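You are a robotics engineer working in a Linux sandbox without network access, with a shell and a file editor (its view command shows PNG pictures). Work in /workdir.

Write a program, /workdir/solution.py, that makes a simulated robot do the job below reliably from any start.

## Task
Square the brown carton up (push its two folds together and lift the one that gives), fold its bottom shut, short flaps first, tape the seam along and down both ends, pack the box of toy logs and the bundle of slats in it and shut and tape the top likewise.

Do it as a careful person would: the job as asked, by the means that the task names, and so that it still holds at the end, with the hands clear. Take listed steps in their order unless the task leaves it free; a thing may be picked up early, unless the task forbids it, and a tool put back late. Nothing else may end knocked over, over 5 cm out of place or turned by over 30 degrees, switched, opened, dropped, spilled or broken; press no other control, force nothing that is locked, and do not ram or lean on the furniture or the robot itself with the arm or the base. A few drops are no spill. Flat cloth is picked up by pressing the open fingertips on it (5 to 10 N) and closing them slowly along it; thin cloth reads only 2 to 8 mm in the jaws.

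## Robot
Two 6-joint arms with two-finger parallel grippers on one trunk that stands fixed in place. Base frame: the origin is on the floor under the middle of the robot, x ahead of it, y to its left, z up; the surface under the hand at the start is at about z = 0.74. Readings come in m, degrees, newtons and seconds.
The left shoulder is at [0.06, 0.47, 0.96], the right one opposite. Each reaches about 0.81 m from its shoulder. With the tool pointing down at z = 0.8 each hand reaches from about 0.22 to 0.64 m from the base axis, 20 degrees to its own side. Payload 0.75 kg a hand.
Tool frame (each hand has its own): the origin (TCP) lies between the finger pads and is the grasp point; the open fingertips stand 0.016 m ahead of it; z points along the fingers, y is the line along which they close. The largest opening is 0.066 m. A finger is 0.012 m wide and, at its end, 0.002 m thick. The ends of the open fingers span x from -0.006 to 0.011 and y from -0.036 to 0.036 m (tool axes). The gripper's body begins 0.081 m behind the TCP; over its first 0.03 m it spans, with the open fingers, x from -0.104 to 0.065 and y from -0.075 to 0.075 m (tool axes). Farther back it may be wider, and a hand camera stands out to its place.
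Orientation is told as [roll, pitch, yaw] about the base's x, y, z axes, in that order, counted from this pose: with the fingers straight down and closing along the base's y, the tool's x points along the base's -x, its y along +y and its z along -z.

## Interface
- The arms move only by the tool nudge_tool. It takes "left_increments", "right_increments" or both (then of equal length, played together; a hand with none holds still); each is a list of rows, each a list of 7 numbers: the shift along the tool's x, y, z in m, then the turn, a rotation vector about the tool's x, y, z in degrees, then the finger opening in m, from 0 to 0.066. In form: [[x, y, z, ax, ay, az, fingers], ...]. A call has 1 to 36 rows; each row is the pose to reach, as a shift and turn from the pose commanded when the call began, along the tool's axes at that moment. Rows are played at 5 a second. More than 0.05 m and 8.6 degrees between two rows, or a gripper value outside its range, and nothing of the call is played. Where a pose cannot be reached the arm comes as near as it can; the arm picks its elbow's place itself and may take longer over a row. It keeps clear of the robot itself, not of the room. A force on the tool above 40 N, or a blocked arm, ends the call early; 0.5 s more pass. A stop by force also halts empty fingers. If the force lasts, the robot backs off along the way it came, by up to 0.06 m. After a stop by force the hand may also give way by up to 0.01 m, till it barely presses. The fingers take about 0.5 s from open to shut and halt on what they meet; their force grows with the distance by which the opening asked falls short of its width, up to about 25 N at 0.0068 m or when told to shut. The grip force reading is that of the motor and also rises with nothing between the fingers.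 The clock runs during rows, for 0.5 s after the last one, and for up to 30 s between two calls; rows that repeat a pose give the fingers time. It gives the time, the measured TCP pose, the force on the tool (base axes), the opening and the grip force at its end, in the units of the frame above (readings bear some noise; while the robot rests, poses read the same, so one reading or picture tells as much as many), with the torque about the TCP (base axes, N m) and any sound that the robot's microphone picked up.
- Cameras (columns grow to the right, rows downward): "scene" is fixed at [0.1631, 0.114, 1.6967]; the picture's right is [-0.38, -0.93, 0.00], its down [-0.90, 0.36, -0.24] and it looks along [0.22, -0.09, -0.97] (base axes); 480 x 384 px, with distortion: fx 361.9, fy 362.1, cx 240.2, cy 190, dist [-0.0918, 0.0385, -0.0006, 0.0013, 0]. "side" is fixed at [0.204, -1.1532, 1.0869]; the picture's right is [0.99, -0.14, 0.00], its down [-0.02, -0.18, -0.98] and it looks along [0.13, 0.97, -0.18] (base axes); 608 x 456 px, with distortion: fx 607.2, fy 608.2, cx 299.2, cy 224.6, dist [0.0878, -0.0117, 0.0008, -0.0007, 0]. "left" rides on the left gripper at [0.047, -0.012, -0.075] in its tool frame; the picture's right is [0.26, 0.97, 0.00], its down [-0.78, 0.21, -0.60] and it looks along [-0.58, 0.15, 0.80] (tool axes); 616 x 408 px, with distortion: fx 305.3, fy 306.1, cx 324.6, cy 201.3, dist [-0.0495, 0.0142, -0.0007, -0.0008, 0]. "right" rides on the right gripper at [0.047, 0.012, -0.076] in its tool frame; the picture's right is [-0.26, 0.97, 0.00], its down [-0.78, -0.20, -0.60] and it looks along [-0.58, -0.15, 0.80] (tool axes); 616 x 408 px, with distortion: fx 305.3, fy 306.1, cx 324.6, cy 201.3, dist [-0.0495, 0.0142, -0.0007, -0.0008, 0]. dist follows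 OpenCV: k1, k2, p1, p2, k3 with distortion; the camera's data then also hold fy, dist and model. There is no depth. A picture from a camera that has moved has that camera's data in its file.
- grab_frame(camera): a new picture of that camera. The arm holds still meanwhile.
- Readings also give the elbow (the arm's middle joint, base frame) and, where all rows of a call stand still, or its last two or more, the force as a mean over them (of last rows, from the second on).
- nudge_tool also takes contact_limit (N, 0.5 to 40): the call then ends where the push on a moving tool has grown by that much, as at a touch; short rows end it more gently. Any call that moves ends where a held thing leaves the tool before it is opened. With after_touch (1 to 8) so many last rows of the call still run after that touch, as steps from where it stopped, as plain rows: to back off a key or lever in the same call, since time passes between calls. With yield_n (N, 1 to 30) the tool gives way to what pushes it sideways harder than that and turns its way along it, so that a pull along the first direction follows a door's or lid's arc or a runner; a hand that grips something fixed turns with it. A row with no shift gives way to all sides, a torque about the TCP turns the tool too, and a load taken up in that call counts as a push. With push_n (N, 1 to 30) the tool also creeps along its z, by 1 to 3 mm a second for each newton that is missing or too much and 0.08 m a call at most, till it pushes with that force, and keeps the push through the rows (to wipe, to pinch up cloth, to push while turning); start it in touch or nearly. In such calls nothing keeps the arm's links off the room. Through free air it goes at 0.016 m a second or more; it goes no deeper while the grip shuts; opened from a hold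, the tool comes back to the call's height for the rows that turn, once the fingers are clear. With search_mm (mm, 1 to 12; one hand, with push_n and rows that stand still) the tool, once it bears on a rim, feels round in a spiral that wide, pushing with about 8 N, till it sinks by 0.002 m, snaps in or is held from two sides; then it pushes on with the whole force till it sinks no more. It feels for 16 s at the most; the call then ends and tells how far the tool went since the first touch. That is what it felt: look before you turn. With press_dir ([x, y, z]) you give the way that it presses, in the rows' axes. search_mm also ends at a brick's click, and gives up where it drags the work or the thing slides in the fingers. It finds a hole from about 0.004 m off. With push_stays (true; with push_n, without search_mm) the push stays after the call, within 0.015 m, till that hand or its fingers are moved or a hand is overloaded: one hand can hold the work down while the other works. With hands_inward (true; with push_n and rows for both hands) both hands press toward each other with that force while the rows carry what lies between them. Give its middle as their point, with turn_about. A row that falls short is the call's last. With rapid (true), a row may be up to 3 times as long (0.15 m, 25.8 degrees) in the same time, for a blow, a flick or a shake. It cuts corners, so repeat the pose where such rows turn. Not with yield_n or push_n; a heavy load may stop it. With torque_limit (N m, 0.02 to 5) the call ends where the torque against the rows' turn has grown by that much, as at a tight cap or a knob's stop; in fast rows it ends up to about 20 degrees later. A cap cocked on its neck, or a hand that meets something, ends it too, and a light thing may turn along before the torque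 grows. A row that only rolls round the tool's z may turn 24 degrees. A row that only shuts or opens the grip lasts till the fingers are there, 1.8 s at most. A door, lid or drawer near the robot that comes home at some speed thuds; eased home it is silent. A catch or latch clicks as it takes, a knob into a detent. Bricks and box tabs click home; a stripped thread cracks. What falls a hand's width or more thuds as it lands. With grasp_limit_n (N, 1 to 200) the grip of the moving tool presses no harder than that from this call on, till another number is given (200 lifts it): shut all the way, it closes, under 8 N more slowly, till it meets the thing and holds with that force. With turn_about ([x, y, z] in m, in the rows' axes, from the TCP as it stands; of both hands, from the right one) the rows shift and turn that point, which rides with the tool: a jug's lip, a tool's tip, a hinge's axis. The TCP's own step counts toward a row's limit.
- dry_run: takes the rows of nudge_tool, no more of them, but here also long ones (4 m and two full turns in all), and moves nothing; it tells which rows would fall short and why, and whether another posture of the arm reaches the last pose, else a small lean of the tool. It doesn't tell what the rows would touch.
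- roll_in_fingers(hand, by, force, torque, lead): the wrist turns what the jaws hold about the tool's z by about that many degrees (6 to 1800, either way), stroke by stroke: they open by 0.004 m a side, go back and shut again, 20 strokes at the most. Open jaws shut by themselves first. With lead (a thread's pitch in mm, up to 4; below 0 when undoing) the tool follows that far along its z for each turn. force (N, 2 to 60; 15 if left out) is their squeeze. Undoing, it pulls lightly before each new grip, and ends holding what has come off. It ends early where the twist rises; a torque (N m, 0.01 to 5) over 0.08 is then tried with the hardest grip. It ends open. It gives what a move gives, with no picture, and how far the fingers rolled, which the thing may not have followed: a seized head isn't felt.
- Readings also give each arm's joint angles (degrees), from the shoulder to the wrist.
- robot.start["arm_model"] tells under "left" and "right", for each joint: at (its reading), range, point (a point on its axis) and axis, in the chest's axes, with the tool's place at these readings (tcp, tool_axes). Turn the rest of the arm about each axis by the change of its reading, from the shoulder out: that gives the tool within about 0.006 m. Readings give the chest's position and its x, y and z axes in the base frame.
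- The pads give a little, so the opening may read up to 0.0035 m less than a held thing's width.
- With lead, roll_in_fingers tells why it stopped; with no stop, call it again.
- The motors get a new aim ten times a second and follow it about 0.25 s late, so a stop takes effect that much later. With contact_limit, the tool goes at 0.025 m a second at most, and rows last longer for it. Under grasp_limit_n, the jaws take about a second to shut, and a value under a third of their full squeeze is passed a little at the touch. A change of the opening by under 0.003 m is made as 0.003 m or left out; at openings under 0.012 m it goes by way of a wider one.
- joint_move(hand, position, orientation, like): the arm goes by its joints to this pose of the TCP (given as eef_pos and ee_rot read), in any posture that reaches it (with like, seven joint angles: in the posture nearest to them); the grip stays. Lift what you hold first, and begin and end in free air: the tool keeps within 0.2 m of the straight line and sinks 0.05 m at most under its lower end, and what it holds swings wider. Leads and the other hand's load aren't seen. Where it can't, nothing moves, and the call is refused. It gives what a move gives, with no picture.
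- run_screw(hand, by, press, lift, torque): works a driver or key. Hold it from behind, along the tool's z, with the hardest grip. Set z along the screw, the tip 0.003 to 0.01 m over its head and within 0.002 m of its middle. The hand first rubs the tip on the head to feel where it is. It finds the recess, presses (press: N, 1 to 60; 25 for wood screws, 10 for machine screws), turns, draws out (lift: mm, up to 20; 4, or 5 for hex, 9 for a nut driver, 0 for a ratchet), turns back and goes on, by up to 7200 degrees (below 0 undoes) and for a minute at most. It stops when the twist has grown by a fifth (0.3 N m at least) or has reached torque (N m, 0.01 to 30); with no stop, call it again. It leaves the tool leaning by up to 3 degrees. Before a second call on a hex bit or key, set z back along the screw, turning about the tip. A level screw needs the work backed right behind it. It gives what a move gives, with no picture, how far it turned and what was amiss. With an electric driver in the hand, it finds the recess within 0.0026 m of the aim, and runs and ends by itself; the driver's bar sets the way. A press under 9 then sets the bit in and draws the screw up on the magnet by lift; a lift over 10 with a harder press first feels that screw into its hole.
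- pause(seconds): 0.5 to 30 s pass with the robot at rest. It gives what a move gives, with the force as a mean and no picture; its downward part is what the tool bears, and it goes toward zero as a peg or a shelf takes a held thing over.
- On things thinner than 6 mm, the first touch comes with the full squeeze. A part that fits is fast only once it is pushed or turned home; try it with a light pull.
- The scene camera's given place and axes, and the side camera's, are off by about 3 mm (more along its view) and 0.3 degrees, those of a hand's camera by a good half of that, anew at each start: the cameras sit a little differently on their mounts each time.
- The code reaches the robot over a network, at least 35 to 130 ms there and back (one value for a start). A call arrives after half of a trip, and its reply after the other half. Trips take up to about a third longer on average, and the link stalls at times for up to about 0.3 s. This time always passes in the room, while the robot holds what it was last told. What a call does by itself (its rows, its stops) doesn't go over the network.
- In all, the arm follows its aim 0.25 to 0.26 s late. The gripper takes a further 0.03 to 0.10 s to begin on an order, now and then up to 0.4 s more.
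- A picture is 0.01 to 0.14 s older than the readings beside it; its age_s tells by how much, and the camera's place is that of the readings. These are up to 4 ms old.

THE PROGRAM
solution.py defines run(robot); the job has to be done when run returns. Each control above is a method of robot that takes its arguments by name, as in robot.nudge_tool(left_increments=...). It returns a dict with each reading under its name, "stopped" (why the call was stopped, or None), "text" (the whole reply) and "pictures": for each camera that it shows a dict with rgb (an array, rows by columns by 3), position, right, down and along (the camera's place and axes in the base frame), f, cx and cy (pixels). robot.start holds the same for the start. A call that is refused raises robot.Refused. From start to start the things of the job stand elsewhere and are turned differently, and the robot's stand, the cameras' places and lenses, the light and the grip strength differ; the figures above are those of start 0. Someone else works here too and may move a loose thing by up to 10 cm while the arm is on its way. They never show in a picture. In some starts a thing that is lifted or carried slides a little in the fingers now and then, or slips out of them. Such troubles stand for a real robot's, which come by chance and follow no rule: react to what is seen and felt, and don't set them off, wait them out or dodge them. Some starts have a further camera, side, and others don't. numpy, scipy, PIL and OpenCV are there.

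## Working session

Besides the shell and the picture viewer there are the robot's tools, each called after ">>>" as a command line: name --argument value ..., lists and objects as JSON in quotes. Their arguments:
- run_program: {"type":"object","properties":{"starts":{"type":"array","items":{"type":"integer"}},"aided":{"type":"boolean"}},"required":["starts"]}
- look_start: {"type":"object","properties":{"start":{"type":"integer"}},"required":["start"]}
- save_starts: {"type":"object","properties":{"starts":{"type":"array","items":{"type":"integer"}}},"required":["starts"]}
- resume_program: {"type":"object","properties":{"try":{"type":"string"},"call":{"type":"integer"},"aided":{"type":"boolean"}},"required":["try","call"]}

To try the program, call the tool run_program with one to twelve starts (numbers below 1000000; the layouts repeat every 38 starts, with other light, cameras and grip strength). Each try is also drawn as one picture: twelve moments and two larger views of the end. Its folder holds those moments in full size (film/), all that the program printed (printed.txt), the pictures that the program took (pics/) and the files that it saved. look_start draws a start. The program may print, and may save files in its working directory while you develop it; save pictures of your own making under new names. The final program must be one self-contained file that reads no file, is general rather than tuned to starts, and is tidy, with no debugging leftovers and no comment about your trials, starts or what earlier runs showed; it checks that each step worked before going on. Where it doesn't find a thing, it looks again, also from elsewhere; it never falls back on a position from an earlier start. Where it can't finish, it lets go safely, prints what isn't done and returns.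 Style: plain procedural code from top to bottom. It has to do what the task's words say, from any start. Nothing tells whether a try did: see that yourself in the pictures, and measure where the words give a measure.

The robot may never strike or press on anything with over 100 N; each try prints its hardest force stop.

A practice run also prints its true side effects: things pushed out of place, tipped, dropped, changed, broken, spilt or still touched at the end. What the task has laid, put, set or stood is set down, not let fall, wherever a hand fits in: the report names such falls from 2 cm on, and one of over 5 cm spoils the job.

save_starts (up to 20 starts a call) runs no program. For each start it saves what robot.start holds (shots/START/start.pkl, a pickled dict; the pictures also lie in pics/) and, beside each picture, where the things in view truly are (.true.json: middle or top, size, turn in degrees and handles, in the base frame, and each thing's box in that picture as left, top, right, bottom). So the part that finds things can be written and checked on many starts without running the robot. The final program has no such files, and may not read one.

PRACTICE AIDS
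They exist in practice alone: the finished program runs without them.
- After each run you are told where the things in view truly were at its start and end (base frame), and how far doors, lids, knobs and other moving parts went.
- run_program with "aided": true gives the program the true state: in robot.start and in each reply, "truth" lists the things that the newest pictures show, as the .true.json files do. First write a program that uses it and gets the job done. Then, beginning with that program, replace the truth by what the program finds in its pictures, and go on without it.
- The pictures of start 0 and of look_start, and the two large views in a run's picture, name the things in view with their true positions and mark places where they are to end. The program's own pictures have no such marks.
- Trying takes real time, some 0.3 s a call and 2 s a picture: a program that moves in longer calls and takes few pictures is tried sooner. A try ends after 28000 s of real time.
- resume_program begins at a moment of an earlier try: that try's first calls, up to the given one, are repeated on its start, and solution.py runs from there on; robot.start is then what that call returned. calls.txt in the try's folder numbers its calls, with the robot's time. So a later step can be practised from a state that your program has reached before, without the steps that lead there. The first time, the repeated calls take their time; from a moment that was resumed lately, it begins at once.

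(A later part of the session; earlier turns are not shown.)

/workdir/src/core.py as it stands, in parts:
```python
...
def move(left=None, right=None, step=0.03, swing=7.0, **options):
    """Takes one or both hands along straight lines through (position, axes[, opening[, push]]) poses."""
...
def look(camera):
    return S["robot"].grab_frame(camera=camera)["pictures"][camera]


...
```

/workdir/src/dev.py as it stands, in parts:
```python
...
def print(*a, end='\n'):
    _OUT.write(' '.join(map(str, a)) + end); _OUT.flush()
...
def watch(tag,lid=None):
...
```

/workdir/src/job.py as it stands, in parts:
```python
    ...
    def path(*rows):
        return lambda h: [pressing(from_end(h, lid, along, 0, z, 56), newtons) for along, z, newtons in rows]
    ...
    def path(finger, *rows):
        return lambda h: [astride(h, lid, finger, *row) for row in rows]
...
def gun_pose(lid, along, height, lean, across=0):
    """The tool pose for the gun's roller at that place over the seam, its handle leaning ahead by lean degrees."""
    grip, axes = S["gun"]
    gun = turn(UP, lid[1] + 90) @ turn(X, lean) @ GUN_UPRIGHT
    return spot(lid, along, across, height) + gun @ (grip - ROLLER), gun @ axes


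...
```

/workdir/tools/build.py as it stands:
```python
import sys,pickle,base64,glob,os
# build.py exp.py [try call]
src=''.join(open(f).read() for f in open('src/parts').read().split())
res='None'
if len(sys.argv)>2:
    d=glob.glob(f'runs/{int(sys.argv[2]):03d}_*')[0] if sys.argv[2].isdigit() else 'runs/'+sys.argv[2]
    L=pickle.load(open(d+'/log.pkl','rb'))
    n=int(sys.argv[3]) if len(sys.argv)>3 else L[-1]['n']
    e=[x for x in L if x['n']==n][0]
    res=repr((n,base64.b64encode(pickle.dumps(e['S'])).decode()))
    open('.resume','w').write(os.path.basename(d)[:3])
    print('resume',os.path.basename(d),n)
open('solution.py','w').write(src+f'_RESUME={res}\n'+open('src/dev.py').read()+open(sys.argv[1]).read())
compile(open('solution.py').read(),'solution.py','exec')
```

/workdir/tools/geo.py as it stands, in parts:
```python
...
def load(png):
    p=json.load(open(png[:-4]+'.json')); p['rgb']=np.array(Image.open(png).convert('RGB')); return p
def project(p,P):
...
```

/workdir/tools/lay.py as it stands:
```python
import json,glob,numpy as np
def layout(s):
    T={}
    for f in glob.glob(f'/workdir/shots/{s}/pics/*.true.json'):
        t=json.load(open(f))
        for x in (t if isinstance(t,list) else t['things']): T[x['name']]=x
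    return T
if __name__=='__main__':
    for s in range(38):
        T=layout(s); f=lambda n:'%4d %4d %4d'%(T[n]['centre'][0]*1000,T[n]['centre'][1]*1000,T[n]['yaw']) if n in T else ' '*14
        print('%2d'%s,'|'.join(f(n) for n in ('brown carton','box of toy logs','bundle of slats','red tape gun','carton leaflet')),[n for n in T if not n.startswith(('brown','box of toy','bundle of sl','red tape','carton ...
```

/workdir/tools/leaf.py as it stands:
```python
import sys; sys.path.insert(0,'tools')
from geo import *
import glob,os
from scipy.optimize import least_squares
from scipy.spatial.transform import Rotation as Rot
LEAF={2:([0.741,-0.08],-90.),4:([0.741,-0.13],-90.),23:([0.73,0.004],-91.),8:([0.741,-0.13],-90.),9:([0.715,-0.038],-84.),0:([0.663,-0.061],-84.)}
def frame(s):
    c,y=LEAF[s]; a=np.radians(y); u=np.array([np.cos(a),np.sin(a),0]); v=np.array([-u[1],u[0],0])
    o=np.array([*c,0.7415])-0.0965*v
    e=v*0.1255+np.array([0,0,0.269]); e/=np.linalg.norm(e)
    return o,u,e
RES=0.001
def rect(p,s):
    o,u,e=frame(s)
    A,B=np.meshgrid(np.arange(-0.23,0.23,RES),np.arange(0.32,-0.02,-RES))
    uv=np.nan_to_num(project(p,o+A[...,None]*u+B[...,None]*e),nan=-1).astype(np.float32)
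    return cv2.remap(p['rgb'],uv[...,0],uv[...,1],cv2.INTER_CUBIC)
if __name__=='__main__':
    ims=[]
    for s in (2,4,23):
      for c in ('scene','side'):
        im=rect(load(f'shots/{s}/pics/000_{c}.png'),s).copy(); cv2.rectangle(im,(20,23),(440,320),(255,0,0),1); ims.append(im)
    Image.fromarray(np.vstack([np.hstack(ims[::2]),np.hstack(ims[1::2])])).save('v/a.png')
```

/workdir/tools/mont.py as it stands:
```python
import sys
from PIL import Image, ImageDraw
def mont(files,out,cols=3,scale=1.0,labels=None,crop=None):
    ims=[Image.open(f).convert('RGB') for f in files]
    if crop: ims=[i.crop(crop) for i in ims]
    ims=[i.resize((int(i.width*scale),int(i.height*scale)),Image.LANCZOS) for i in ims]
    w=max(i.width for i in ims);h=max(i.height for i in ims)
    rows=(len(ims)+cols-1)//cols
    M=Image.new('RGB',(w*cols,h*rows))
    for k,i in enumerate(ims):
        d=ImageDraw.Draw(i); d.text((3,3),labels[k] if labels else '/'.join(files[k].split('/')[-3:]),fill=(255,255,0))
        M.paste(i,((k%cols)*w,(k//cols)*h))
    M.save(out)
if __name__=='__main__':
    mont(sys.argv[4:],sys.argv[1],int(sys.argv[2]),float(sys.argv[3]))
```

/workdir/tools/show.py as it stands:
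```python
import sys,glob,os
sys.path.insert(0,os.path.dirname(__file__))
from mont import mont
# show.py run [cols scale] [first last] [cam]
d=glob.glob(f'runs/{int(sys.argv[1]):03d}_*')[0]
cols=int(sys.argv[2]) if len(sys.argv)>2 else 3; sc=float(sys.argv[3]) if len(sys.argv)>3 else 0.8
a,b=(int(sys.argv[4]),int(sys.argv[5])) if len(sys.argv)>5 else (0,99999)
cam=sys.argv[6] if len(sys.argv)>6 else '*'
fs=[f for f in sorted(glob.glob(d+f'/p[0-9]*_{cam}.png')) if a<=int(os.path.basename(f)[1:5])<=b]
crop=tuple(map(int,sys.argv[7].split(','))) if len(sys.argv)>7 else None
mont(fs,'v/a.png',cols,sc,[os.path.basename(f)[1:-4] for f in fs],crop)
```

```bash
cd /workdir && cat runs/060_start2/log.txt | cut -c1-170; python3 tools/show.py 60 6 0.62 0 999 side 180,40,520,340
```

```text
#151 t296 | l [249 33 954] e[3 -2 -5] a0.8 F[2 -9 -2] w47.5
#152 t298 | r [475 -233 967] e[-2 -2 8] a0.9 F[-10 -3 -1] w0.0
#153 t299 | l [270  9 899] e[0 1 0] a0.3 F[-3 8 2] w56.5 | r [453 -204 900] e[-1 0 1] a0.3 F[2 0 3] w56.2
#154 t304 | l [305 -33 846] e[1 -1 0] a0.4 F[2 -5 11] w56.5 | r [418 -162 845] e[-1 2 -1] a0.4 F[-10 -3 10] w56.2
  pic 155 short rt=96 lt=96 ft=-14 bt=-15 lw=91 | C[362 -98 787] y131
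#156 t306 | l [270  8 898] e[0 0 -1] a0.2 F[4 -8 -4] w56.5 | r [454 -204 899] e[0 0 0] a0.4 F[-13 -3  0] w56.2
#157 t309 | l [353  8 878] e[0 0 -1] a0.1 F[-3 8 2] w65.7 | r [372 -204 879] e[0 -1 0] a0.4 F[2 0 2] w64.3
#158 t312 | l [350 -4 859] e[2 -1 7] a2.9 F[-5 13 26] w64.1 | r [375 -190 858] e[-1 3 6] a2.2 F[-11 -6 26] w64.1
  pic 159 pressed rt=97 lt=97 bt=5 ft=-1 lw=91 | C[362 -98 787] y132
#160 t316 | l [329 -22 859] e[2 -1 3] a1.6 F[7 -15 18] w50.4 | r [392 -173 857] e[-5 2 1] a2.1 F[-10 -2 26] w50.0
  pic 161 rolled rt=97 lt=97 bt=60 ft=57 lw=91 | C[361 -98 787] y130
#162 t320 | r [397 -191 862] e[-5 3 -1] a0.9 F[5 6 3] w66.1
  pic 163 out lt=97 rt=88 ft=59 bt=66 lw=91 | C[359 -99 787] y129
#164 t321 | r [399 -191 839] e[-3 2 -1] a1.1 F[6 2 26] w66.1
  pic 165 down rt=90 lt=97 ft=59 bt=90 lw=91 | C[359 -99 787] y129
#166 t325 | l [327  0 863] e[5 2 1] a0.6 F[8 -9 2] w66.1
  pic 167 out rt=90 lt=90 bt=90 ft=58 lw=91 | C[358 -96 787] y129
#168 t326 | l [321 -3 841] e[0 0 0] a0.4 F[0 0 26] w65.2
  pic 169 down rt=90 lt=90 bt=90 ft=90 lw=91 | C[358 -96 787] y129
#170 t333 | l [329 -42 900] e[0 0 1] a0.1 F[-4 9 1] w65.5
#171 t336 | l [327 -46 853] e[3 3 2] a0.4 F[-3 10 23] w65.7
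#172 t338 | r [469 -266 929] e[0 0 0] a0.1 F[-12 -3 -1] w66.1
  pic 173 shut lt=90 ft=90 bt=90 rt=90 lw=91 | C[358 -96 787] y129
#175 t340 | r [401 -419 1019] e[1 1 -1] a0.3 F[11 -2 0] w66.1
#176 t342 | r [403 -376 956] e[3 0 -2] a0.7 F[9 2 2] w66.1
#177 t346 | r [400 -377 758] e[0 -1 0] a0.2 F[-5 -2 5] w66.1
#178 t348 | r [402 -377 758] e[2 0 0] a0.7 F[-4 -3 5] w21.8
#179 t350 | r [399 -377 857] e[-1 -1 -1] a0.7 F[2 -1 -8] w21.8
#180 t352 | r [400 -377 1056] e[0 -1 -2] a0.2 F[2  1 -10] w21.8
  find shut lt=90 ft=90 bt=90 rt=90 lw=91 | C[358 -97 787] y129
#182 t356 | r [552 -315 1049] e[3 1 -9] a1.2 F[13 0 -4] w21.8
  gun pry 0.8 piv -13.2 [34  5 -8]
#184 t359 | r [563 -342 886] e[-1 -1 -1] a0.5 F[-11  2 -2] w21.8
  pic 185 roller [-146   -2  -52] read [-145   -3  -52] lean -48 pry -0 piv -0 lt=90 ft=90 bt=90 rt=90 lw=91 | C[358 -97 787] y129
  gun pry -0.1 piv -0.4 [35  3 -8]
#187 t362 | r [545 -319 891] e[4 -9 2] a1.8 F[15 -6 -7] w21.8 heard: rip
  pic 188 roller [-121    1  -54] read [-120    0  -52] lean -46 pry 1 piv -0 lt=90 ft=90 bt=90 rt=90 lw=91 | C[358 -97 787] y129
#189 t364 | r [544 -316 924] e[3 -6 1] a2.1 F[2 -2 -11] w22.0 heard: rip, snap, rip
  pic 190 roller [-120   -1  -25] read [-118    0  -20] lean -45 pry 2 piv 0 lt=90 ft=90 bt=90 rt=90 lw=91 | C[358 -97 787] y129
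#191 t368 | r [524 -288 992] e[0 1 1] a0.2 F[13 -1 -5] w22.0 heard: rip
  pic 192 roller [-109    2   15] read [-108    2   18] lean -34 pry 1 piv 0 lt=90 ft=90 bt=90 rt=90 lw=91 | C[358 -97 787] y129
#193 t372 | r [470 -223 1035] e[7 -9 15] a3.4 F[12 -2 4] w22.1 heard: rip
  pic 194 roller [-111    3    9] read [-104    8   10] lean -5 pry 2 piv 1 lt=90 ft=90 bt=90 rt=90 lw=91 | C[358 -97 787] y129
#195 t376 | r [427 -166 1042] e[15 -14 22] a9.0 F[14 -5 7] w29.3
  pic 196 roller [-105    0   10] read [-49  14  13] lean 13 pry 15 piv 6 lt=90 ft=90 bt=90 rt=90 lw=91 | C[358 -97 787] y129
#197 t380 | l [382 -31 892] e[1 0 0] a0.3 F[-9 9 1] w0.0
#198 t383 | l [385 -34 853] e[4 -3 21] a1.9 F[-5 8 18] w0.0
#199 t387 | r [354 -78 1022] e[1 0 2] a0.3 F[-5 -9 -6] w21.6 heard: snap
  pic 200 roller [ 82 -82  16] read [89  2  0] lean -9 pry 1 piv 24 ft=90 rt=90 bt=90 lt=90 lw=91 | C[298 -18 787] y121
#201 t392 | r [294  -5 1034] e[0 0 1] a0.3 F[-2 -12 -5] w21.6
  pic 202 roller [114 -79  16] read [115   0  -1] lean 11 pry 1 piv 23 ft=90 rt=90 bt=90 lt=90 lw=91 | C[298 -18 787] y121
#203 t399 | r [207 102 974] e[-1 -1 6] a0.9 F[2 -20 -1] w21.6
  pic 204 roller [120 -84  14] read [106   1  -1] lean 58 pry 1 piv 25 ft=90 rt=90 bt=90 lt=90 lw=91 | C[298 -18 787] y121
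#205 t400 | r [211 98 976] e[0 0 10] a1.2 F[-2 24 -1] w21.4
  pic 206 roller [118 -83  14] read [103   3   0] lean 56 pry 1 piv 25 ft=90 rt=90 bt=90 lt=90 lw=91 | C[298 -18 787] y121
#207 t402 | r [213 97 937] e[2 0 6] a1.7 F[0 2 4] w21.8
  pic 208 roller [ 114 -103   -4] read [ 97   2 -35] lean 62 pry 4 piv 32 ft=90 rt=90 bt=90 lt=90 lw=91 | C[298 -18 787] y121
#209 t405 | r [229 76 959] e[0 1 2] a0.5 F[-2 18 -4] w22.0
  pic 210 roller [ 114 -102  -10] read [103   2 -42] lean 50 pry 5 piv 31 ft=90 rt=90 bt=90 lt=90 lw=91 | C[299 -18 788] y120
#211 t408 | r [261 35 983] e[0 0 1] a0.5 F[1 15 -4] w21.6
  pic 212 roller [ 118 -102  -15] read [106   0 -43] lean 28 pry 1 piv 31 ft=90 rt=90 bt=90 lt=90 lw=91 | C[299 -18 788] y120
#213 t411 | r [269  27 1085] e[1 -1 1] a0.1 F[0  1 -10] w21.8
  pic 214 roller [145 -16  46] read [138   1  51] lean 13 pry -2 piv 3 ft=90 rt=90 bt=90 lt=90 lw=91 | C[299 -18 788] y120
#215 t415 | r [536 -306 1094] e[-1 -1 -3] a0.4 F[-12 -2 -8] w21.8
#216 t419 | l [249 37 972] e[0 -1 0] a0.3 F[4 -9 -2] w66.1
#217 t423 | r [401 -371 1008] e[2 2 -3] a0.7 F[8 5 -3] w21.6
#218 t425 | r [399 -373 811] e[0 0 0] a0.5 F[-6 -2 3] w21.8
#219 t428 | r [398 -373 763] e[-1 0 0] a0.3 F[-5 -2 3] w21.8
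#220 t431 | r [399 -373 958] e[0 0 -3] a0.6 F[0 0 -6] w66.1
  pic 222 lt=90 bt=90 ft=90 rt=90 lw=91 | C[298 -16 787] y121
Traceback (most recent call last):
  File "solution.py", line 636, in run
    start(); experiment()
             ~~~~~~~~~~^^
  File "solution.py", line 715, in experiment
    inspect(lid)
    ~~~~~~~^^^^^
  File "solution.py", line 701, in inspect
    jump(h,pose); look(h)
    ~~~~^^^^^^^^
  File "solution.py", line 267, in jump
    note(S["robot"].joint_move(hand=h, position=sent[0].tolist(), like=np.insert(q, 2, 0).tolist(),
         ~~~~~~~~~~~~~~~~~~~~~^^^^^^^^^^^^^^^^^^^^^^^^^^^^^^^^^^^^^^^^^^^^^^^^^^^^^^^^^^^^^^^^^^^^^
  File "solution.py", line 604, in f
    r = getattr(s._r, name)(**kw)
Refused: it found no way there; nothing moved
```

View /workdir/v/a.png

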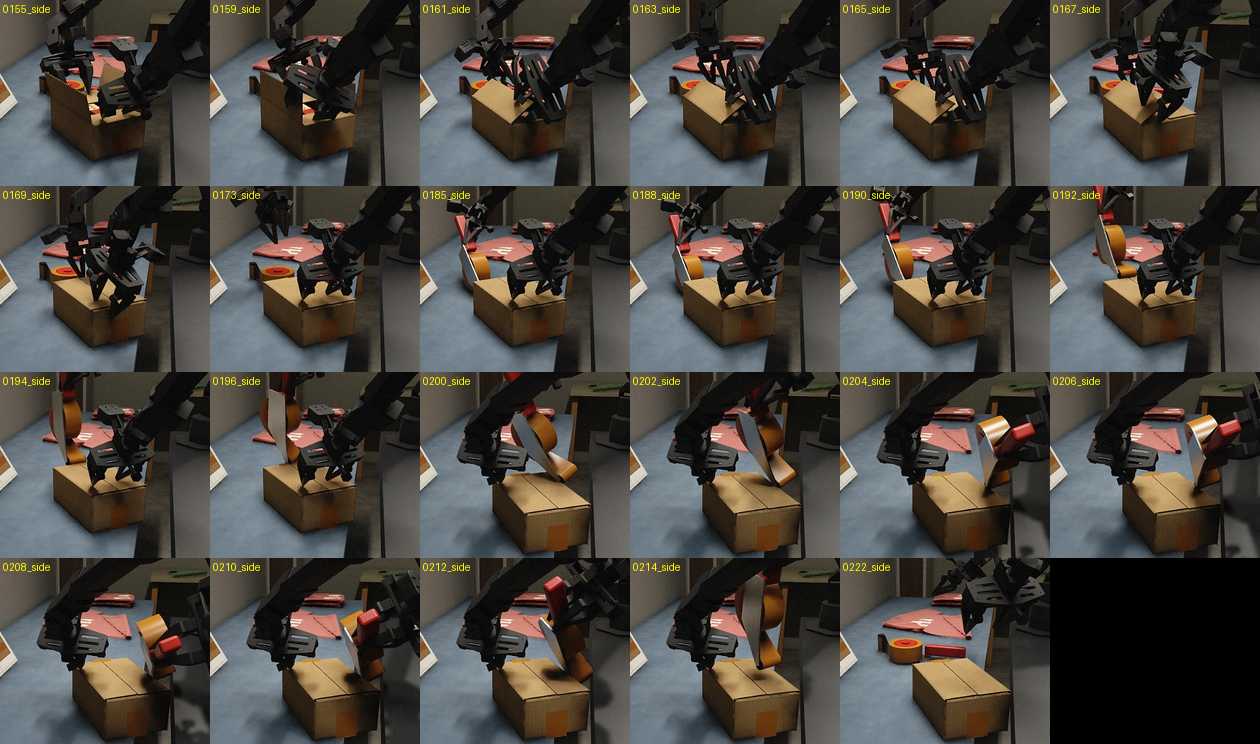

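```bash
cd /workdir && ls runs/060_start2/film; python3 - <<'E'
import cv2,numpy as np
ims=[cv2.imread(f'runs/060_start2/p{n:04d}_scene.png') for n in (183,186,221)]
ims=[cv2.resize(i[0:220,100:360],None,fx=2,fy=2,interpolation=cv2.INTER_CUBIC) for i in ims]
s=[cv2.resize(cv2.imread(f'runs/060_start2/p{n:04d}_side.png')[110:275,225:420],(520,440),interpolation=cv2.INTER_CUBIC) for n in (190,194,200)]
im=np.vstack([np.hstack(ims),np.hstack(s)]); cv2.imwrite('v/a.png',(255*(im/255.)**0.75).astype(np.uint8))
E
grep -n "heard" runs/051_start2/log.txt | head -8; head -12 runs/051_start2/log.txt
```

```text
00_194s.png
01_220s.png
02_232s.png
03_259s.png
04_290s.png
05_312s.png
06_333s.png
07_352s.png
08_359s.png
09_402s.png
10_425s.png
11_431s.png
8:#67 t129 | r [537 -356 992] e[2 -5 0] a2.2 F[2 -2 -10] w22.1 heard: rip
10:#69 t132 | r [519 -329 1062] e[0 0 2] a0.5 F[7 -1 -6] w22.0 heard: rip
12:#71 t137 | r [459 -254 1103] e[-1 0 14] a2.1 F[8 2 6] w21.8 heard: rip
14:#73 t141 | r [410 -192 1103] e[-1 -1 14] a2.5 F[5 1 3] w21.8 heard: rip, rip, rip
18:#77 t152 | r [353 -115 1102] e[1 1 13] a2.4 F[-2 -7 1] w21.8 heard: rip, rip, rip
26:#85 t168 | r [207 65 987] e[-5 2 -2] a2.0 F[-2 -4 -1] w23.0 heard: rip
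32:#91 t176 | r [268  -9 1155] e[0 0 1] a0.3 F[0  1 -10] w22.7 heard: snap
#60 t121 | r [548 -356 1119] e[4 0 -8] a1.2 F[12 -1 -1] w21.8
  gun pry 0.1 piv -13.3 [35  5 -8]
#62 t124 | r [560 -381 955] e[1 0 -2] a0.5 F[-2 2 -2] w21.8
  pic 63 roller [-148    1  -54] read [-146    0  -53] lean -47 pry 0 piv -0 bt=-1 lw=91 | C[ 357 -135  856] y128
  gun pry 0.3 piv -0.3 [36  4 -8]
#65 t127 | r [539 -359 960] e[3 -8 2] a2.1 F[16 -7 -5] w21.8
  pic 66 roller [-121    0  -56] read [-119    1  -53] lean -45 pry 1 piv 0 bt=-1 lw=91 | C[ 357 -135  856] y128
#67 t129 | r [537 -356 992] e[2 -5 0] a2.2 F[2 -2 -10] w22.1 heard: rip
  pic 68 roller [-121   -1  -29] read [-117    0  -21] lean -44 pry 3 piv 0 bt=-1 lw=91 | C[ 357 -135  856] y128
#69 t132 | r [519 -329 1062] e[0 0 2] a0.5 F[7 -1 -6] w22.0 heard: rip
  pic 70 roller [-111    1   14] read [-108    2   19] lean -34 pry 1 piv 0 bt=-1 lw=91 | C[ 357 -135  856] y128
#71 t137 | r [459 -254 1103] e[-1 0 14] a2.1 F[8 2 6] w21.8 heard: rip
```

View /workdir/v/a.png

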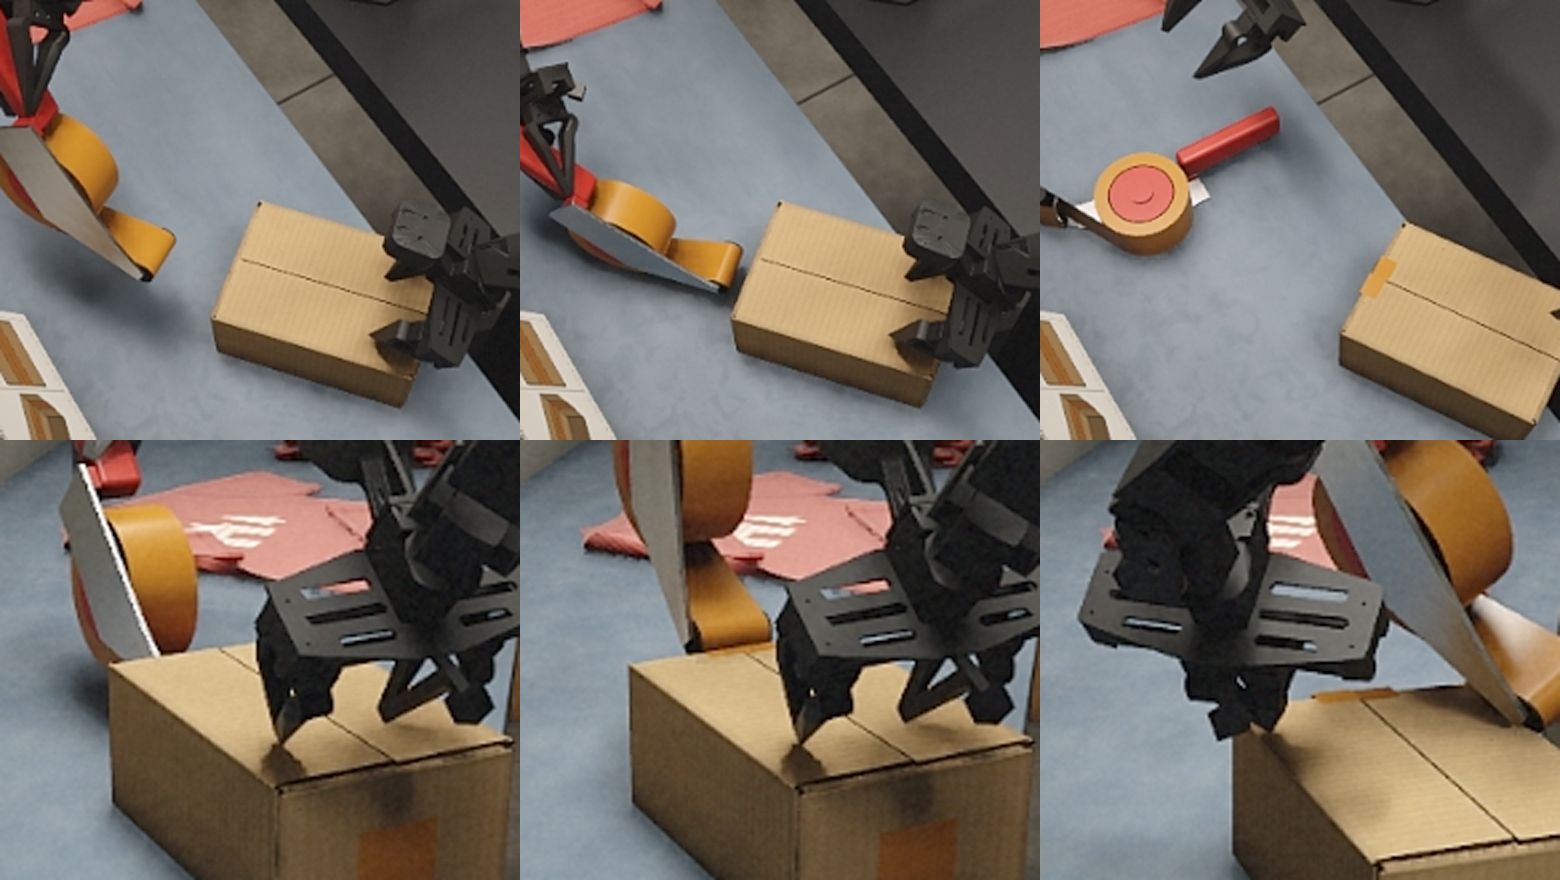

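```bash
cd /workdir && cat > exp/g6.py <<'E'
def experiment():
    global WATCH
    WATCH='scene'
    lid=(np.array([0.358,-0.097,0.834]),129)
    def roll(*rows, **options):
        move(right=[gun_pose(lid, *row) for row in rows], **{"step": 0.005, "swing": 3, **options})
        watch("roll", lid)
    roll((-145,-20,-48))
    roll((-108,-20,-48))
    roll((-108,-8,-48))
    roll((-108, 5, -45), (-108, 17, -35))
    roll((-102, 4, -20), (-85, -2, -10))
    roll((-5, -2, -10))
E
python3 tools/build.py exp/g6.py 60 186 && python3 tools/fake.py
```

```text
resume 060_start2 186
fake time 18 ok
right [ -6.  -2.  87.  20.  31. -57.] [ 38.  33. 109.  73.  71.  -5.]
```

>>> resume_program --try "060_start2" --call 186 --aided true

```text
start 2: the program ran to its end; ended at 378 s after 12 calls; force stops 0; side effects: order carton back top is still touched; order carton front top is still touched; tape gun is still touched; picture: runs/061_start2/film.png
truly, at the start (base frame, m): brown carton middle [0.437, -0.01, 0.742], turned -90.0 degrees; box of toy logs middle [0.446, 0.238, 0.761], turned 2.0 degrees; brown carton inside top [0.397, -0.01, 0.813], turned -90.0 degrees; bundle of slats middle [0.542, 0.18, 0.755], turned 0.0 degrees; brown carton front bottom flap middle [0.356, -0.01, 0.742], turned to 0.0 degrees (shut 90.0, open 0.0); brown carton left bottom flap middle [0.36, 0.025, 0.748], turned to 0.0 degrees (shut 90.0, open 0.0); brown carton back bottom flap middle [0.356, -0.15, 0.751], turned to 0.0 degrees (shut 90.0, open 0.0); brown carton left wall middle [0.437, 0.025, 0.748], turned to 2.0 degrees (shut 90.0, open 0.0); brown carton back wall middle [0.437, -0.15, 0.751], turned to 178.0 degrees (shut 90.0, open 0.0);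 brown carton left top flap middle [0.514, 0.025, 0.748], turned to 0.0 degrees (shut 90.0, open 0.0); brown carton front top flap middle [0.518, -0.01, 0.742], turned to 0.0 degrees (shut 90.0, open 0.0); brown carton back top flap middle [0.518, -0.15, 0.751], turned to 0.0 degrees (shut 90.0, open 0.0); red tape gun middle [0.456, -0.364, 0.769], turned 0.0 degrees; carton leaflet middle [0.741, -0.08, 0.873], turned -90.0 degrees
truly, at the end (base frame, m): brown carton middle [0.415, -0.053, 0.787], turned -51.0 degrees; box of toy logs middle [0.373, -0.115, 0.768], turned -50.0 degrees; bundle of slats middle [0.373, -0.116, 0.804], turned -50.0 degrees; brown carton left top flap middle [0.313, -0.043, 0.829], turned to 90.0 degrees (shut 90.0, open 0.0); brown carton front top flap middle [0.387, -0.076, 0.833], turned to 90.3 degrees (shut 90.0, open 0.0); brown carton back top flap middle [0.329, -0.12, 0.833], turned to 90.4 degrees (shut 90.0, open 0.0); brown carton left wall middle [0.291, -0.015, 0.787], turned to 90.8 degrees (shut 90.0, open 0.0); red tape gun middle [0.441, -0.192, 0.991], turned -67.0 degrees; brown carton back wall middle [0.302, -0.142, 0.787], turned to 89.2 degrees (shut 90.0, open 0.0); brown carton front bottom flap middle [0.387, -0.076, 0.742], turned to 90.1 degrees (shut 90.0, open 0.0); brown carton back bottom flap middle [0.329, -0.12, 0.742], turned to 90.1 degrees (shut 90.0, open 0.0); brown carton right top flap middle [0.404, -0.153, 0.829], turned to 90.0 degrees (shut 90.0, open 0.0); brown carton right bottom flap middle [0.404, -0.153, 0.745], turned to 89.7 degrees (shut 90.0, open 0.0); brown carton right wall middle [0.426, -0.181, 0.787], turned to 90.8 degrees (shut 90.0, open 0.0); carton leaflet middle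 [0.741, -0.08, 0.873], turned -90.0 degrees
truly, parts that move: brown carton front bottom flap turns from 90 (shut) to 0 (open) degrees: 0 at the start, 0 to 90.1 on the way, 90.1 at the end; brown carton left bottom flap turns from 90 (shut) to 0 (open) degrees: 0 at the start, 0 to 89.7 on the way, 89.7 at the end; brown carton back bottom flap turns from 90 (shut) to 0 (open) degrees: 0 at the start, 0 to 90.1 on the way, 90.1 at the end; brown carton left wall turns from 90 (shut) to 0 (open) degrees: 2 at the start, 2 to 90.9 on the way, 90.8 at the end; brown carton back wall turns from 90 (shut) to 0 (open) degrees: 178 at the start, 89.1 to 178 on the way, 89.2 at the end; brown carton left top flap turns from 90 (shut) to 0 (open) degrees: 0 at the start, 0 to 96.9 on the way, 90 at the end; brown carton front top flap turns from 90 (shut) to 0 (open) degrees: 0 at the start, -13.5 to 90.3 on the way, 90.3 at the end; brown carton back top flap turns from 90 (shut) to 0 (open) degrees: 0 at the start, -14.6 to 90.4 on the way, 90.4 at the end
```

```bash
cd /workdir && cat runs/061_start2/log.txt | cut -c1-120; python3 tools/show.py 61 3 2 0 999 scene 120,40,330,220; python3 - <<'E'
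import cv2,numpy as np
a=cv2.imread('v/a.png'); b=[cv2.imread(f'runs/051_start2/{n}.png') for n in ('p0100_left','p0102_right')]
b=np.hstack([cv2.rotate(x,cv2.ROTATE_180) for x in b]); b=cv2.resize(b,(a.shape[1],int(b.shape[0]*a.shape[1]/b.shape[1])))
cv2.imwrite('v/a.png',np.vstack([a,b]))
E
```

```text
#187 t362 | r [564 -339 918] e[0 0 0] a0.6 F[-1  0 -10] w21.8
  pic 188 roller [-145   -3  -20] read [-145   -1  -20] lean -48 pry 0 piv 1 lt=90 ft=90 bt=90 rt=90 lw=91 | C[358 -97 7
#189 t364 | r [545 -318 920] e[4 -8 2] a2.0 F[14 -5 -8] w21.8 heard: rip
  pic 190 roller [-121    1  -26] read [-120    1  -23] lean -46 pry 1 piv 0 lt=90 ft=90 bt=90 rt=90 lw=91 | C[358 -97 7
#191 t365 | r [544 -316 930] e[4 -6 0] a1.8 F[2 -4 -10] w22.1
  pic 192 roller [-121    0  -20] read [-118    1  -12] lean -44 pry 2 piv 0 lt=90 ft=90 bt=90 rt=90 lw=91 | C[358 -97 7
#193 t369 | r [524 -288 991] e[1 0 0] a0.1 F[12 0 -5] w22.0 heard: rip
  pic 194 roller [-111   -1   13] read [-108    1   17] lean -34 pry 1 piv 1 lt=90 ft=90 bt=90 rt=90 lw=91 | C[358 -97 7
#195 t374 | r [470 -223 1035] e[8 -9 15] a3.6 F[12 -3 5] w22.1 heard: rip
  pic 196 roller [-111    3    9] read [-106    8   10] lean -5 pry 2 piv 2 lt=90 ft=90 bt=90 rt=90 lw=91 | C[358 -97 78
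#197 t378 | r [428 -165 1042] e[15 -14 22] a8.9 F[16 -4 8] w29.2
  pic 198 roller [-107   -1   10] read [-49  14  12] lean 13 pry 16 piv 6 lt=90 ft=90 bt=90 rt=90 lw=91 | C[358 -97 787]
```

View /workdir/v/a.png

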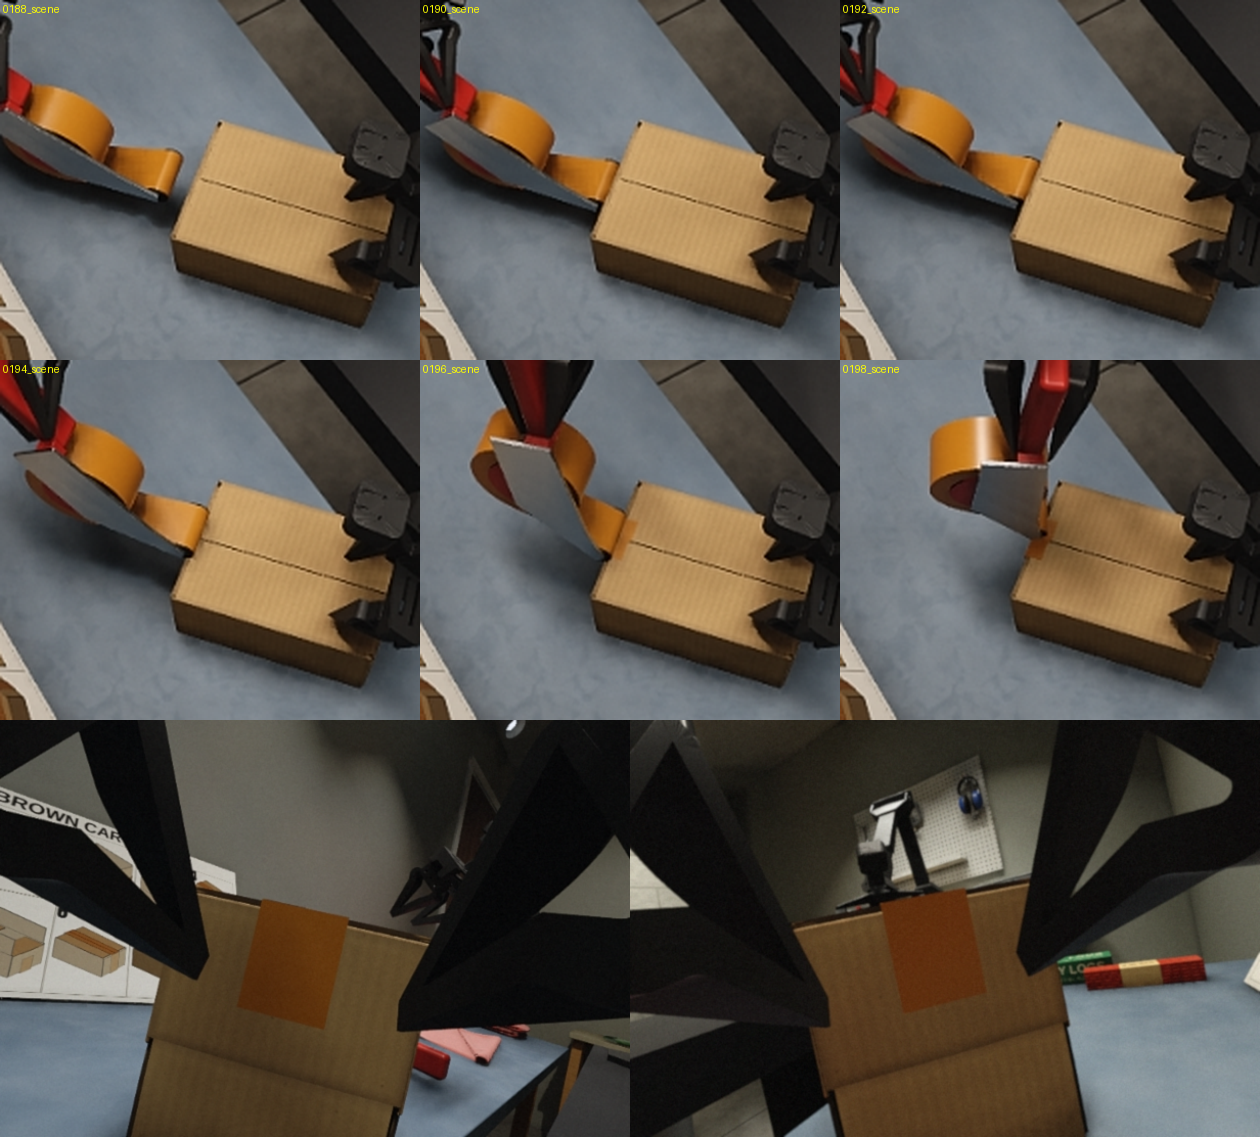

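```bash
cd /workdir && cat > exp/g6.py <<'E'
def experiment():
    global WATCH
    WATCH='scene'
    lid=(np.array([0.358,-0.097,0.834]),129)
    def roll(*rows, **options):
        move(right=[gun_pose(lid, *row) for row in rows], **{"step": 0.005, "swing": 3, **options})
        watch("roll", lid); look('side')
    for w in ((-104,15,-25),(-96,14,-18),(-88,13,-12),(-80,12,-10),(-78,-2,-10),(-50,-2,-10),(-5,-2,-10)): roll(w)
E
python3 tools/build.py exp/g6.py 61 194 && python3 tools/fake.py
```

```text
resume 061_start2 194
fake time 13 ok
right [ 10.  -2. 101.  20.  31. -43.] [ 38.   8. 109.  54.  51.  -5.]
```

>>> resume_program --try "061_start2" --call 194 --aided true

```text
start 2: the program ran to its end; ended at 383 s after 21 calls; force stops 0; side effects: order carton back top is still touched; order carton front top is still touched; tape gun is still touched; picture: runs/062_start2/film.png
truly, at the start (base frame, m): brown carton middle [0.437, -0.01, 0.742], turned -90.0 degrees; box of toy logs middle [0.446, 0.238, 0.761], turned 2.0 degrees; brown carton inside top [0.397, -0.01, 0.813], turned -90.0 degrees; bundle of slats middle [0.542, 0.18, 0.755], turned 0.0 degrees; brown carton front bottom flap middle [0.356, -0.01, 0.742], turned to 0.0 degrees (shut 90.0, open 0.0); brown carton left bottom flap middle [0.36, 0.025, 0.748], turned to 0.0 degrees (shut 90.0, open 0.0); brown carton back bottom flap middle [0.356, -0.15, 0.751], turned to 0.0 degrees (shut 90.0, open 0.0); brown carton left wall middle [0.437, 0.025, 0.748], turned to 2.0 degrees (shut 90.0, open 0.0); brown carton back wall middle [0.437, -0.15, 0.751], turned to 178.0 degrees (shut 90.0, open 0.0); brown carton left top flap middle [0.514, 0.025, 0.748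], turned to 0.0 degrees (shut 90.0, open 0.0); brown carton front top flap middle [0.518, -0.01, 0.742], turned to 0.0 degrees (shut 90.0, open 0.0); brown carton back top flap middle [0.518, -0.15, 0.751], turned to 0.0 degrees (shut 90.0, open 0.0); red tape gun middle [0.456, -0.364, 0.769], turned 0.0 degrees; carton leaflet middle [0.741, -0.08, 0.873], turned -90.0 degrees
truly, at the end (base frame, m): brown carton middle [0.415, -0.053, 0.787], turned -51.0 degrees; bundle of slats middle [0.373, -0.116, 0.804], turned -50.0 degrees; brown carton left top flap middle [0.313, -0.043, 0.829], turned to 90.0 degrees (shut 90.0, open 0.0); brown carton front top flap middle [0.387, -0.076, 0.833], turned to 90.3 degrees (shut 90.0, open 0.0); brown carton back top flap middle [0.329, -0.12, 0.833], turned to 90.3 degrees (shut 90.0, open 0.0); brown carton left wall middle [0.291, -0.015, 0.787], turned to 90.8 degrees (shut 90.0, open 0.0); red tape gun middle [0.407, -0.156, 0.973], turned 128.0 degrees; brown carton back wall middle [0.302, -0.142, 0.787], turned to 89.2 degrees (shut 90.0, open 0.0); brown carton front bottom flap middle [0.387, -0.076, 0.742], turned to 90.1 degrees (shut 90.0, open 0.0); brown carton right top flap middle [0.404, -0.153, 0.829], turned to 90.0 degrees (shut 90.0, open 0.0); carton leaflet middle [0.741, -0.08, 0.873], turned -90.0 degrees
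truly, parts that move: brown carton front bottom flap turns from 90 (shut) to 0 (open) degrees: 0 at the start, 0 to 90.1 on the way, 90.1 at the end; brown carton left bottom flap turns from 90 (shut) to 0 (open) degrees: 0 at the start, 0 to 0 on the way, 0 at the end; brown carton back bottom flap turns from 90 (shut) to 0 (open) degrees: 0 at the start, 0 to 0 on the way, 0 at the end; brown carton left wall turns from 90 (shut) to 0 (open) degrees: 2 at the start, 2 to 90.8 on the way, 90.8 at the end; brown carton back wall turns from 90 (shut) to 0 (open) degrees: 178 at the start, 89.2 to 178 on the way, 89.2 at the end; brown carton left top flap turns from 90 (shut) to 0 (open) degrees: 0 at the start, 0 to 90 on the way, 90 at the end; brown carton front top flap turns from 90 (shut) to 0 (open) degrees: 0 at the start, 0 to 90.3 on the way, 90.3 at the end; brown carton back top flap turns from 90 (shut) to 0 (open) degrees: 0 at the start, 0 to 90.3 on the way, 90.3 at the end
```

```bash
cd /workdir && cat runs/062_start2/log.txt | cut -c1-90; python3 tools/show.py 62 4 2 0 999 scene 150,60,310,200
```

```text
#195 t371 | r [504 -264 1014] e[0 1 2] a0.4 F[12 1 -3] w21.8
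  pic 196 roller [-104    1   16] read [-103    2   17] lean -25 pry 1 piv 0 lt=90 ft=90 b
#198 t373 | r [486 -242 1026] e[1 0 2] a0.4 F[12 3 -3] w21.8
  pic 199 roller [-96   1  15] read [-96   2  16] lean -18 pry 1 piv 0 lt=90 ft=90 bt=90 r
#201 t375 | r [469 -221 1034] e[0 0 2] a0.6 F[9 2 -2] w21.8
  pic 202 roller [-85   0  15] read [-86   2  16] lean -12 pry -0 piv 0 lt=90 ft=90 bt=90 
#204 t377 | r [461 -210 1037] e[1 0 3] a0.7 F[10 4 -1] w21.8
  pic 205 roller [-79   1  15] read [-79   3  15] lean -10 pry 1 piv 0 lt=90 ft=90 bt=90 r
#207 t378 | r [462 -207 1033] e[3 1 13] a2.6 F[3 -1 10] w22.0 heard: rip
  pic 208 roller [-67   4  16] read [-75  11  12] lean -13 pry -2 piv 2 lt=90 ft=90 bt=90 
#210 t380 | r [442 -187 1033] e[2 0 13] a2.0 F[10 4 4] w22.0 heard: rip
  pic 211 roller [-39   2  16] read [-50   8  11] lean -14 pry -3 piv 2 lt=90 ft=90 bt=90 
#213 t383 | r [413 -151 1033] e[1 1 13] a2.3 F[8 4 4] w22.0 heard: rip, rip
  pic 214 roller [ 6  1 16] read [-3  9 11] lean -13 pry -3 piv 2 lt=90 ft=90 bt=90 rt=90 
```

View /workdir/v/a.png

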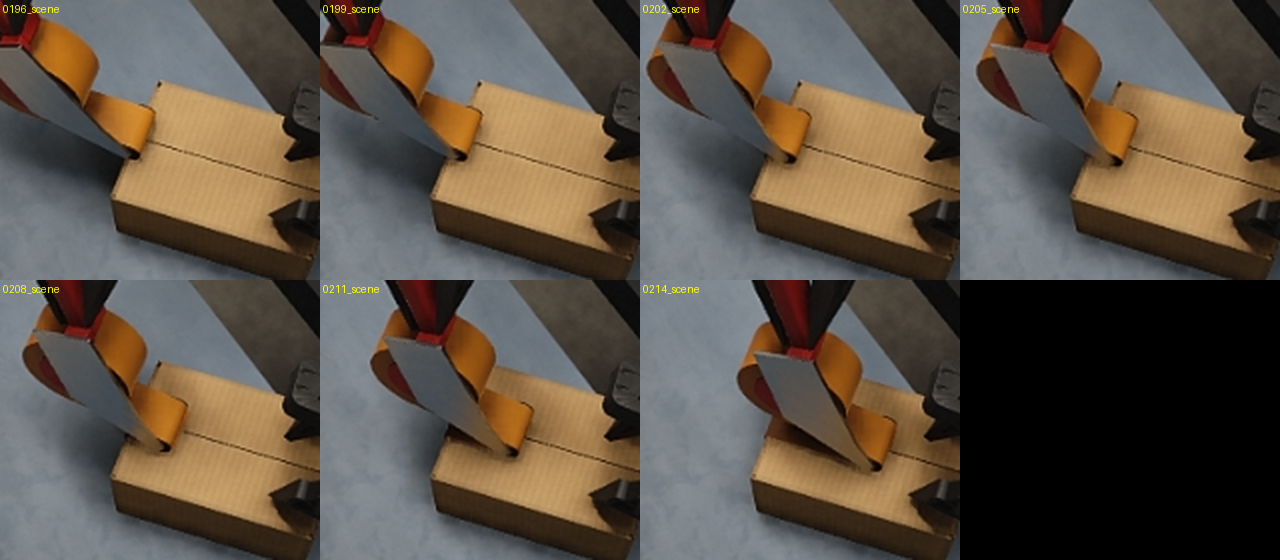

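```bash
cd /workdir && python3 - <<'E'
import sys,glob; sys.path.insert(0,'tools')
from geo import *
from lay import layout
# rectified leaflet from the best available pictures
out=[]
for s,cam in ((2,'side'),(0,'scene'),(0,'left')):
    fs=glob.glob(f'shots/{s}/pics/*_{cam}.png'); p=load(fs[0]); t=layout(s)['carton leaflet']
    c=np.array(t['centre']); a=np.radians(t['yaw']); u=np.array([np.cos(a),np.sin(a),0]); n=np.array([-np.sin(a),np.cos(a),0])
    if n[0]<0: n=-n; u=-u
    U,V=np.meshgrid(np.arange(-.22,.22,.0007),np.arange(0.31,-0.01,-.0007))
    foot=c-n*0.0965; foot[2]=0.74
    P=foot+U[...,None]*u+V[...,None]*(n*0.515+np.array([0,0,0.857]))
    uv=np.nan_to_num(project(p,P),nan=-1).astype(np.float32); out.append(cv2.remap(p['rgb'],uv[...,0],uv[...,1],cv2.INTER_CUBIC))
cv2.imwrite('v/a.png',np.hstack(out[:2])[...,::-1])
E
ls runs/*/p*_left.png runs/*/p*_right.png | wc -l; head -30 tools/leaf3.py
```

```text
226
import sys; sys.path.insert(0,'tools')
from leaf import *
from kin import fk
np.set_printoptions(precision=2,suppress=True,linewidth=220)
D=pickle.load(open('tools/cal.pkl','rb'))
D=[o for o in D if len(o['uv'])>40]
for o in D:
    h=o['h'];q=np.array(o['q'])[[0,1,3,4,5,6]]; o['q6']=q
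    p0,R0,el,wr=fk(h,q,True); o['p0']=p0;o['R0']=R0
    J=[];T=[]
    for j in range(6):
        d=np.zeros(6);d[j]=0.01; p1,R1,e1,w1=fk(h,q+d,True)
        m=(0.7*(p1-0.12*R1[:,2]-0.015*R1[:,0]-p0+0.12*R0[:,2]+0.015*R0[:,0])+0.9*((e1+w1)/2-(el+wr)/2)+0.4*(e1-el))[2]/np.radians(0.01)*-9.8
        J.append(m)
    o['J']=np.array(J)
    oo,u,e=frame(o['s']); o['ab']=np.stack([(o['P']-oo)@u,(o['P']-oo)@e],1)[::6]; o['uv']=o['uv'][::6]
def model(o,x,g):
    dq=x[:6]+g[:6]*o['J']+g[6:12]*np.tanh(o['J']/0.02)
    p0,R0=o['p0'],o['R0']
    p1,R1=fk(o['h'],o['q6']+dq)
    pt=p1.copy();Rt=R1@R0.T
    R1=R1@Rot.from_rotvec(x[6:9],degrees=True).as_matrix(); p1=p1+R1@x[9:12]*0.001
    c=dict(o['cam']); Rd=R1@R0.T
    for k in('right','down','along'): c[k]=Rd@np.array(c[k])
    c['position']=p1+Rd@(np.array(c['position'])-p0)
    return c,pt-p0,Rt
ST=(2,4,23)
def pts(o,x):
    H=np.eye(3)+np.append(x[:8],0).reshape(3,3)*0.01*np.array([[1,1,.1],[1,1,.1],[3,3,1]])
    ab=np.c_[o['ab'],np.ones(len(o['ab']))]@H.T; ab=ab[:,:2]/ab[:,2:]
```

View /workdir/v/a.png

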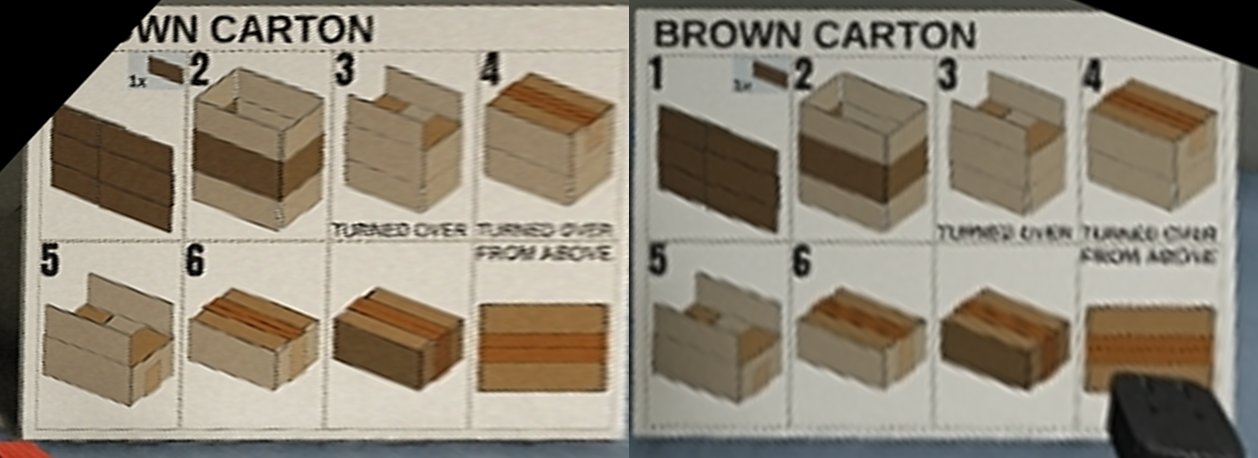

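```bash
cd /workdir && python3 - <<'E'
import sys,glob; sys.path.insert(0,'tools')
from geo import *
from lay import layout
best=[]
for f in glob.glob('runs/*/p*_left.png')+glob.glob('runs/*/p*_right.png'):
    s=int(f.split('start')[1].split('/')[0]); T=layout(s%38)
    if 'carton leaflet' not in T: continue
    t=T['carton leaflet']; p=load(f)
    c=np.array(t['centre']); a=np.radians(t['yaw']); u=np.array([np.cos(a),np.sin(a),0]); n=np.array([-np.sin(a),np.cos(a),0])
    if n[0]<0: n=-n; u=-u
    foot=c-n*0.0965; foot[2]=0.74; e=(n*0.515+np.array([0,0,0.857]))
    uv=project(p,np.array([foot+x*u+y*e for x,y in((0,.03),(.2,.03),(.2,.27),(0,.27))]))
    if np.all((uv>0)&(uv<[616,408])): best.append((cv2.contourArea(uv.astype(np.float32)),f,foot,u,e))
best.sort(key=lambda b:-b[0]); out=[]
for a,f,foot,u,e in best[:2]:
    print(a,f); p=load(f)
    U,V=np.meshgrid(np.arange(-.22,.22,.0007),np.arange(0.31,-0.01,-.0007))
    uv=np.nan_to_num(project(p,foot+U[...,None]*u+V[...,None]*e),nan=-1).astype(np.float32); out.append(cv2.remap(p['rgb'],uv[...,0],uv[...,1],cv2.INTER_CUBIC))
cv2.imwrite('v/a.png',np.hstack(out[:2])[...,::-1])
E
```

```text
30704.51639269438 runs/006_start4/p0009_right.png
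27201.717861947953 runs/006_start4/p0090_right.png
```

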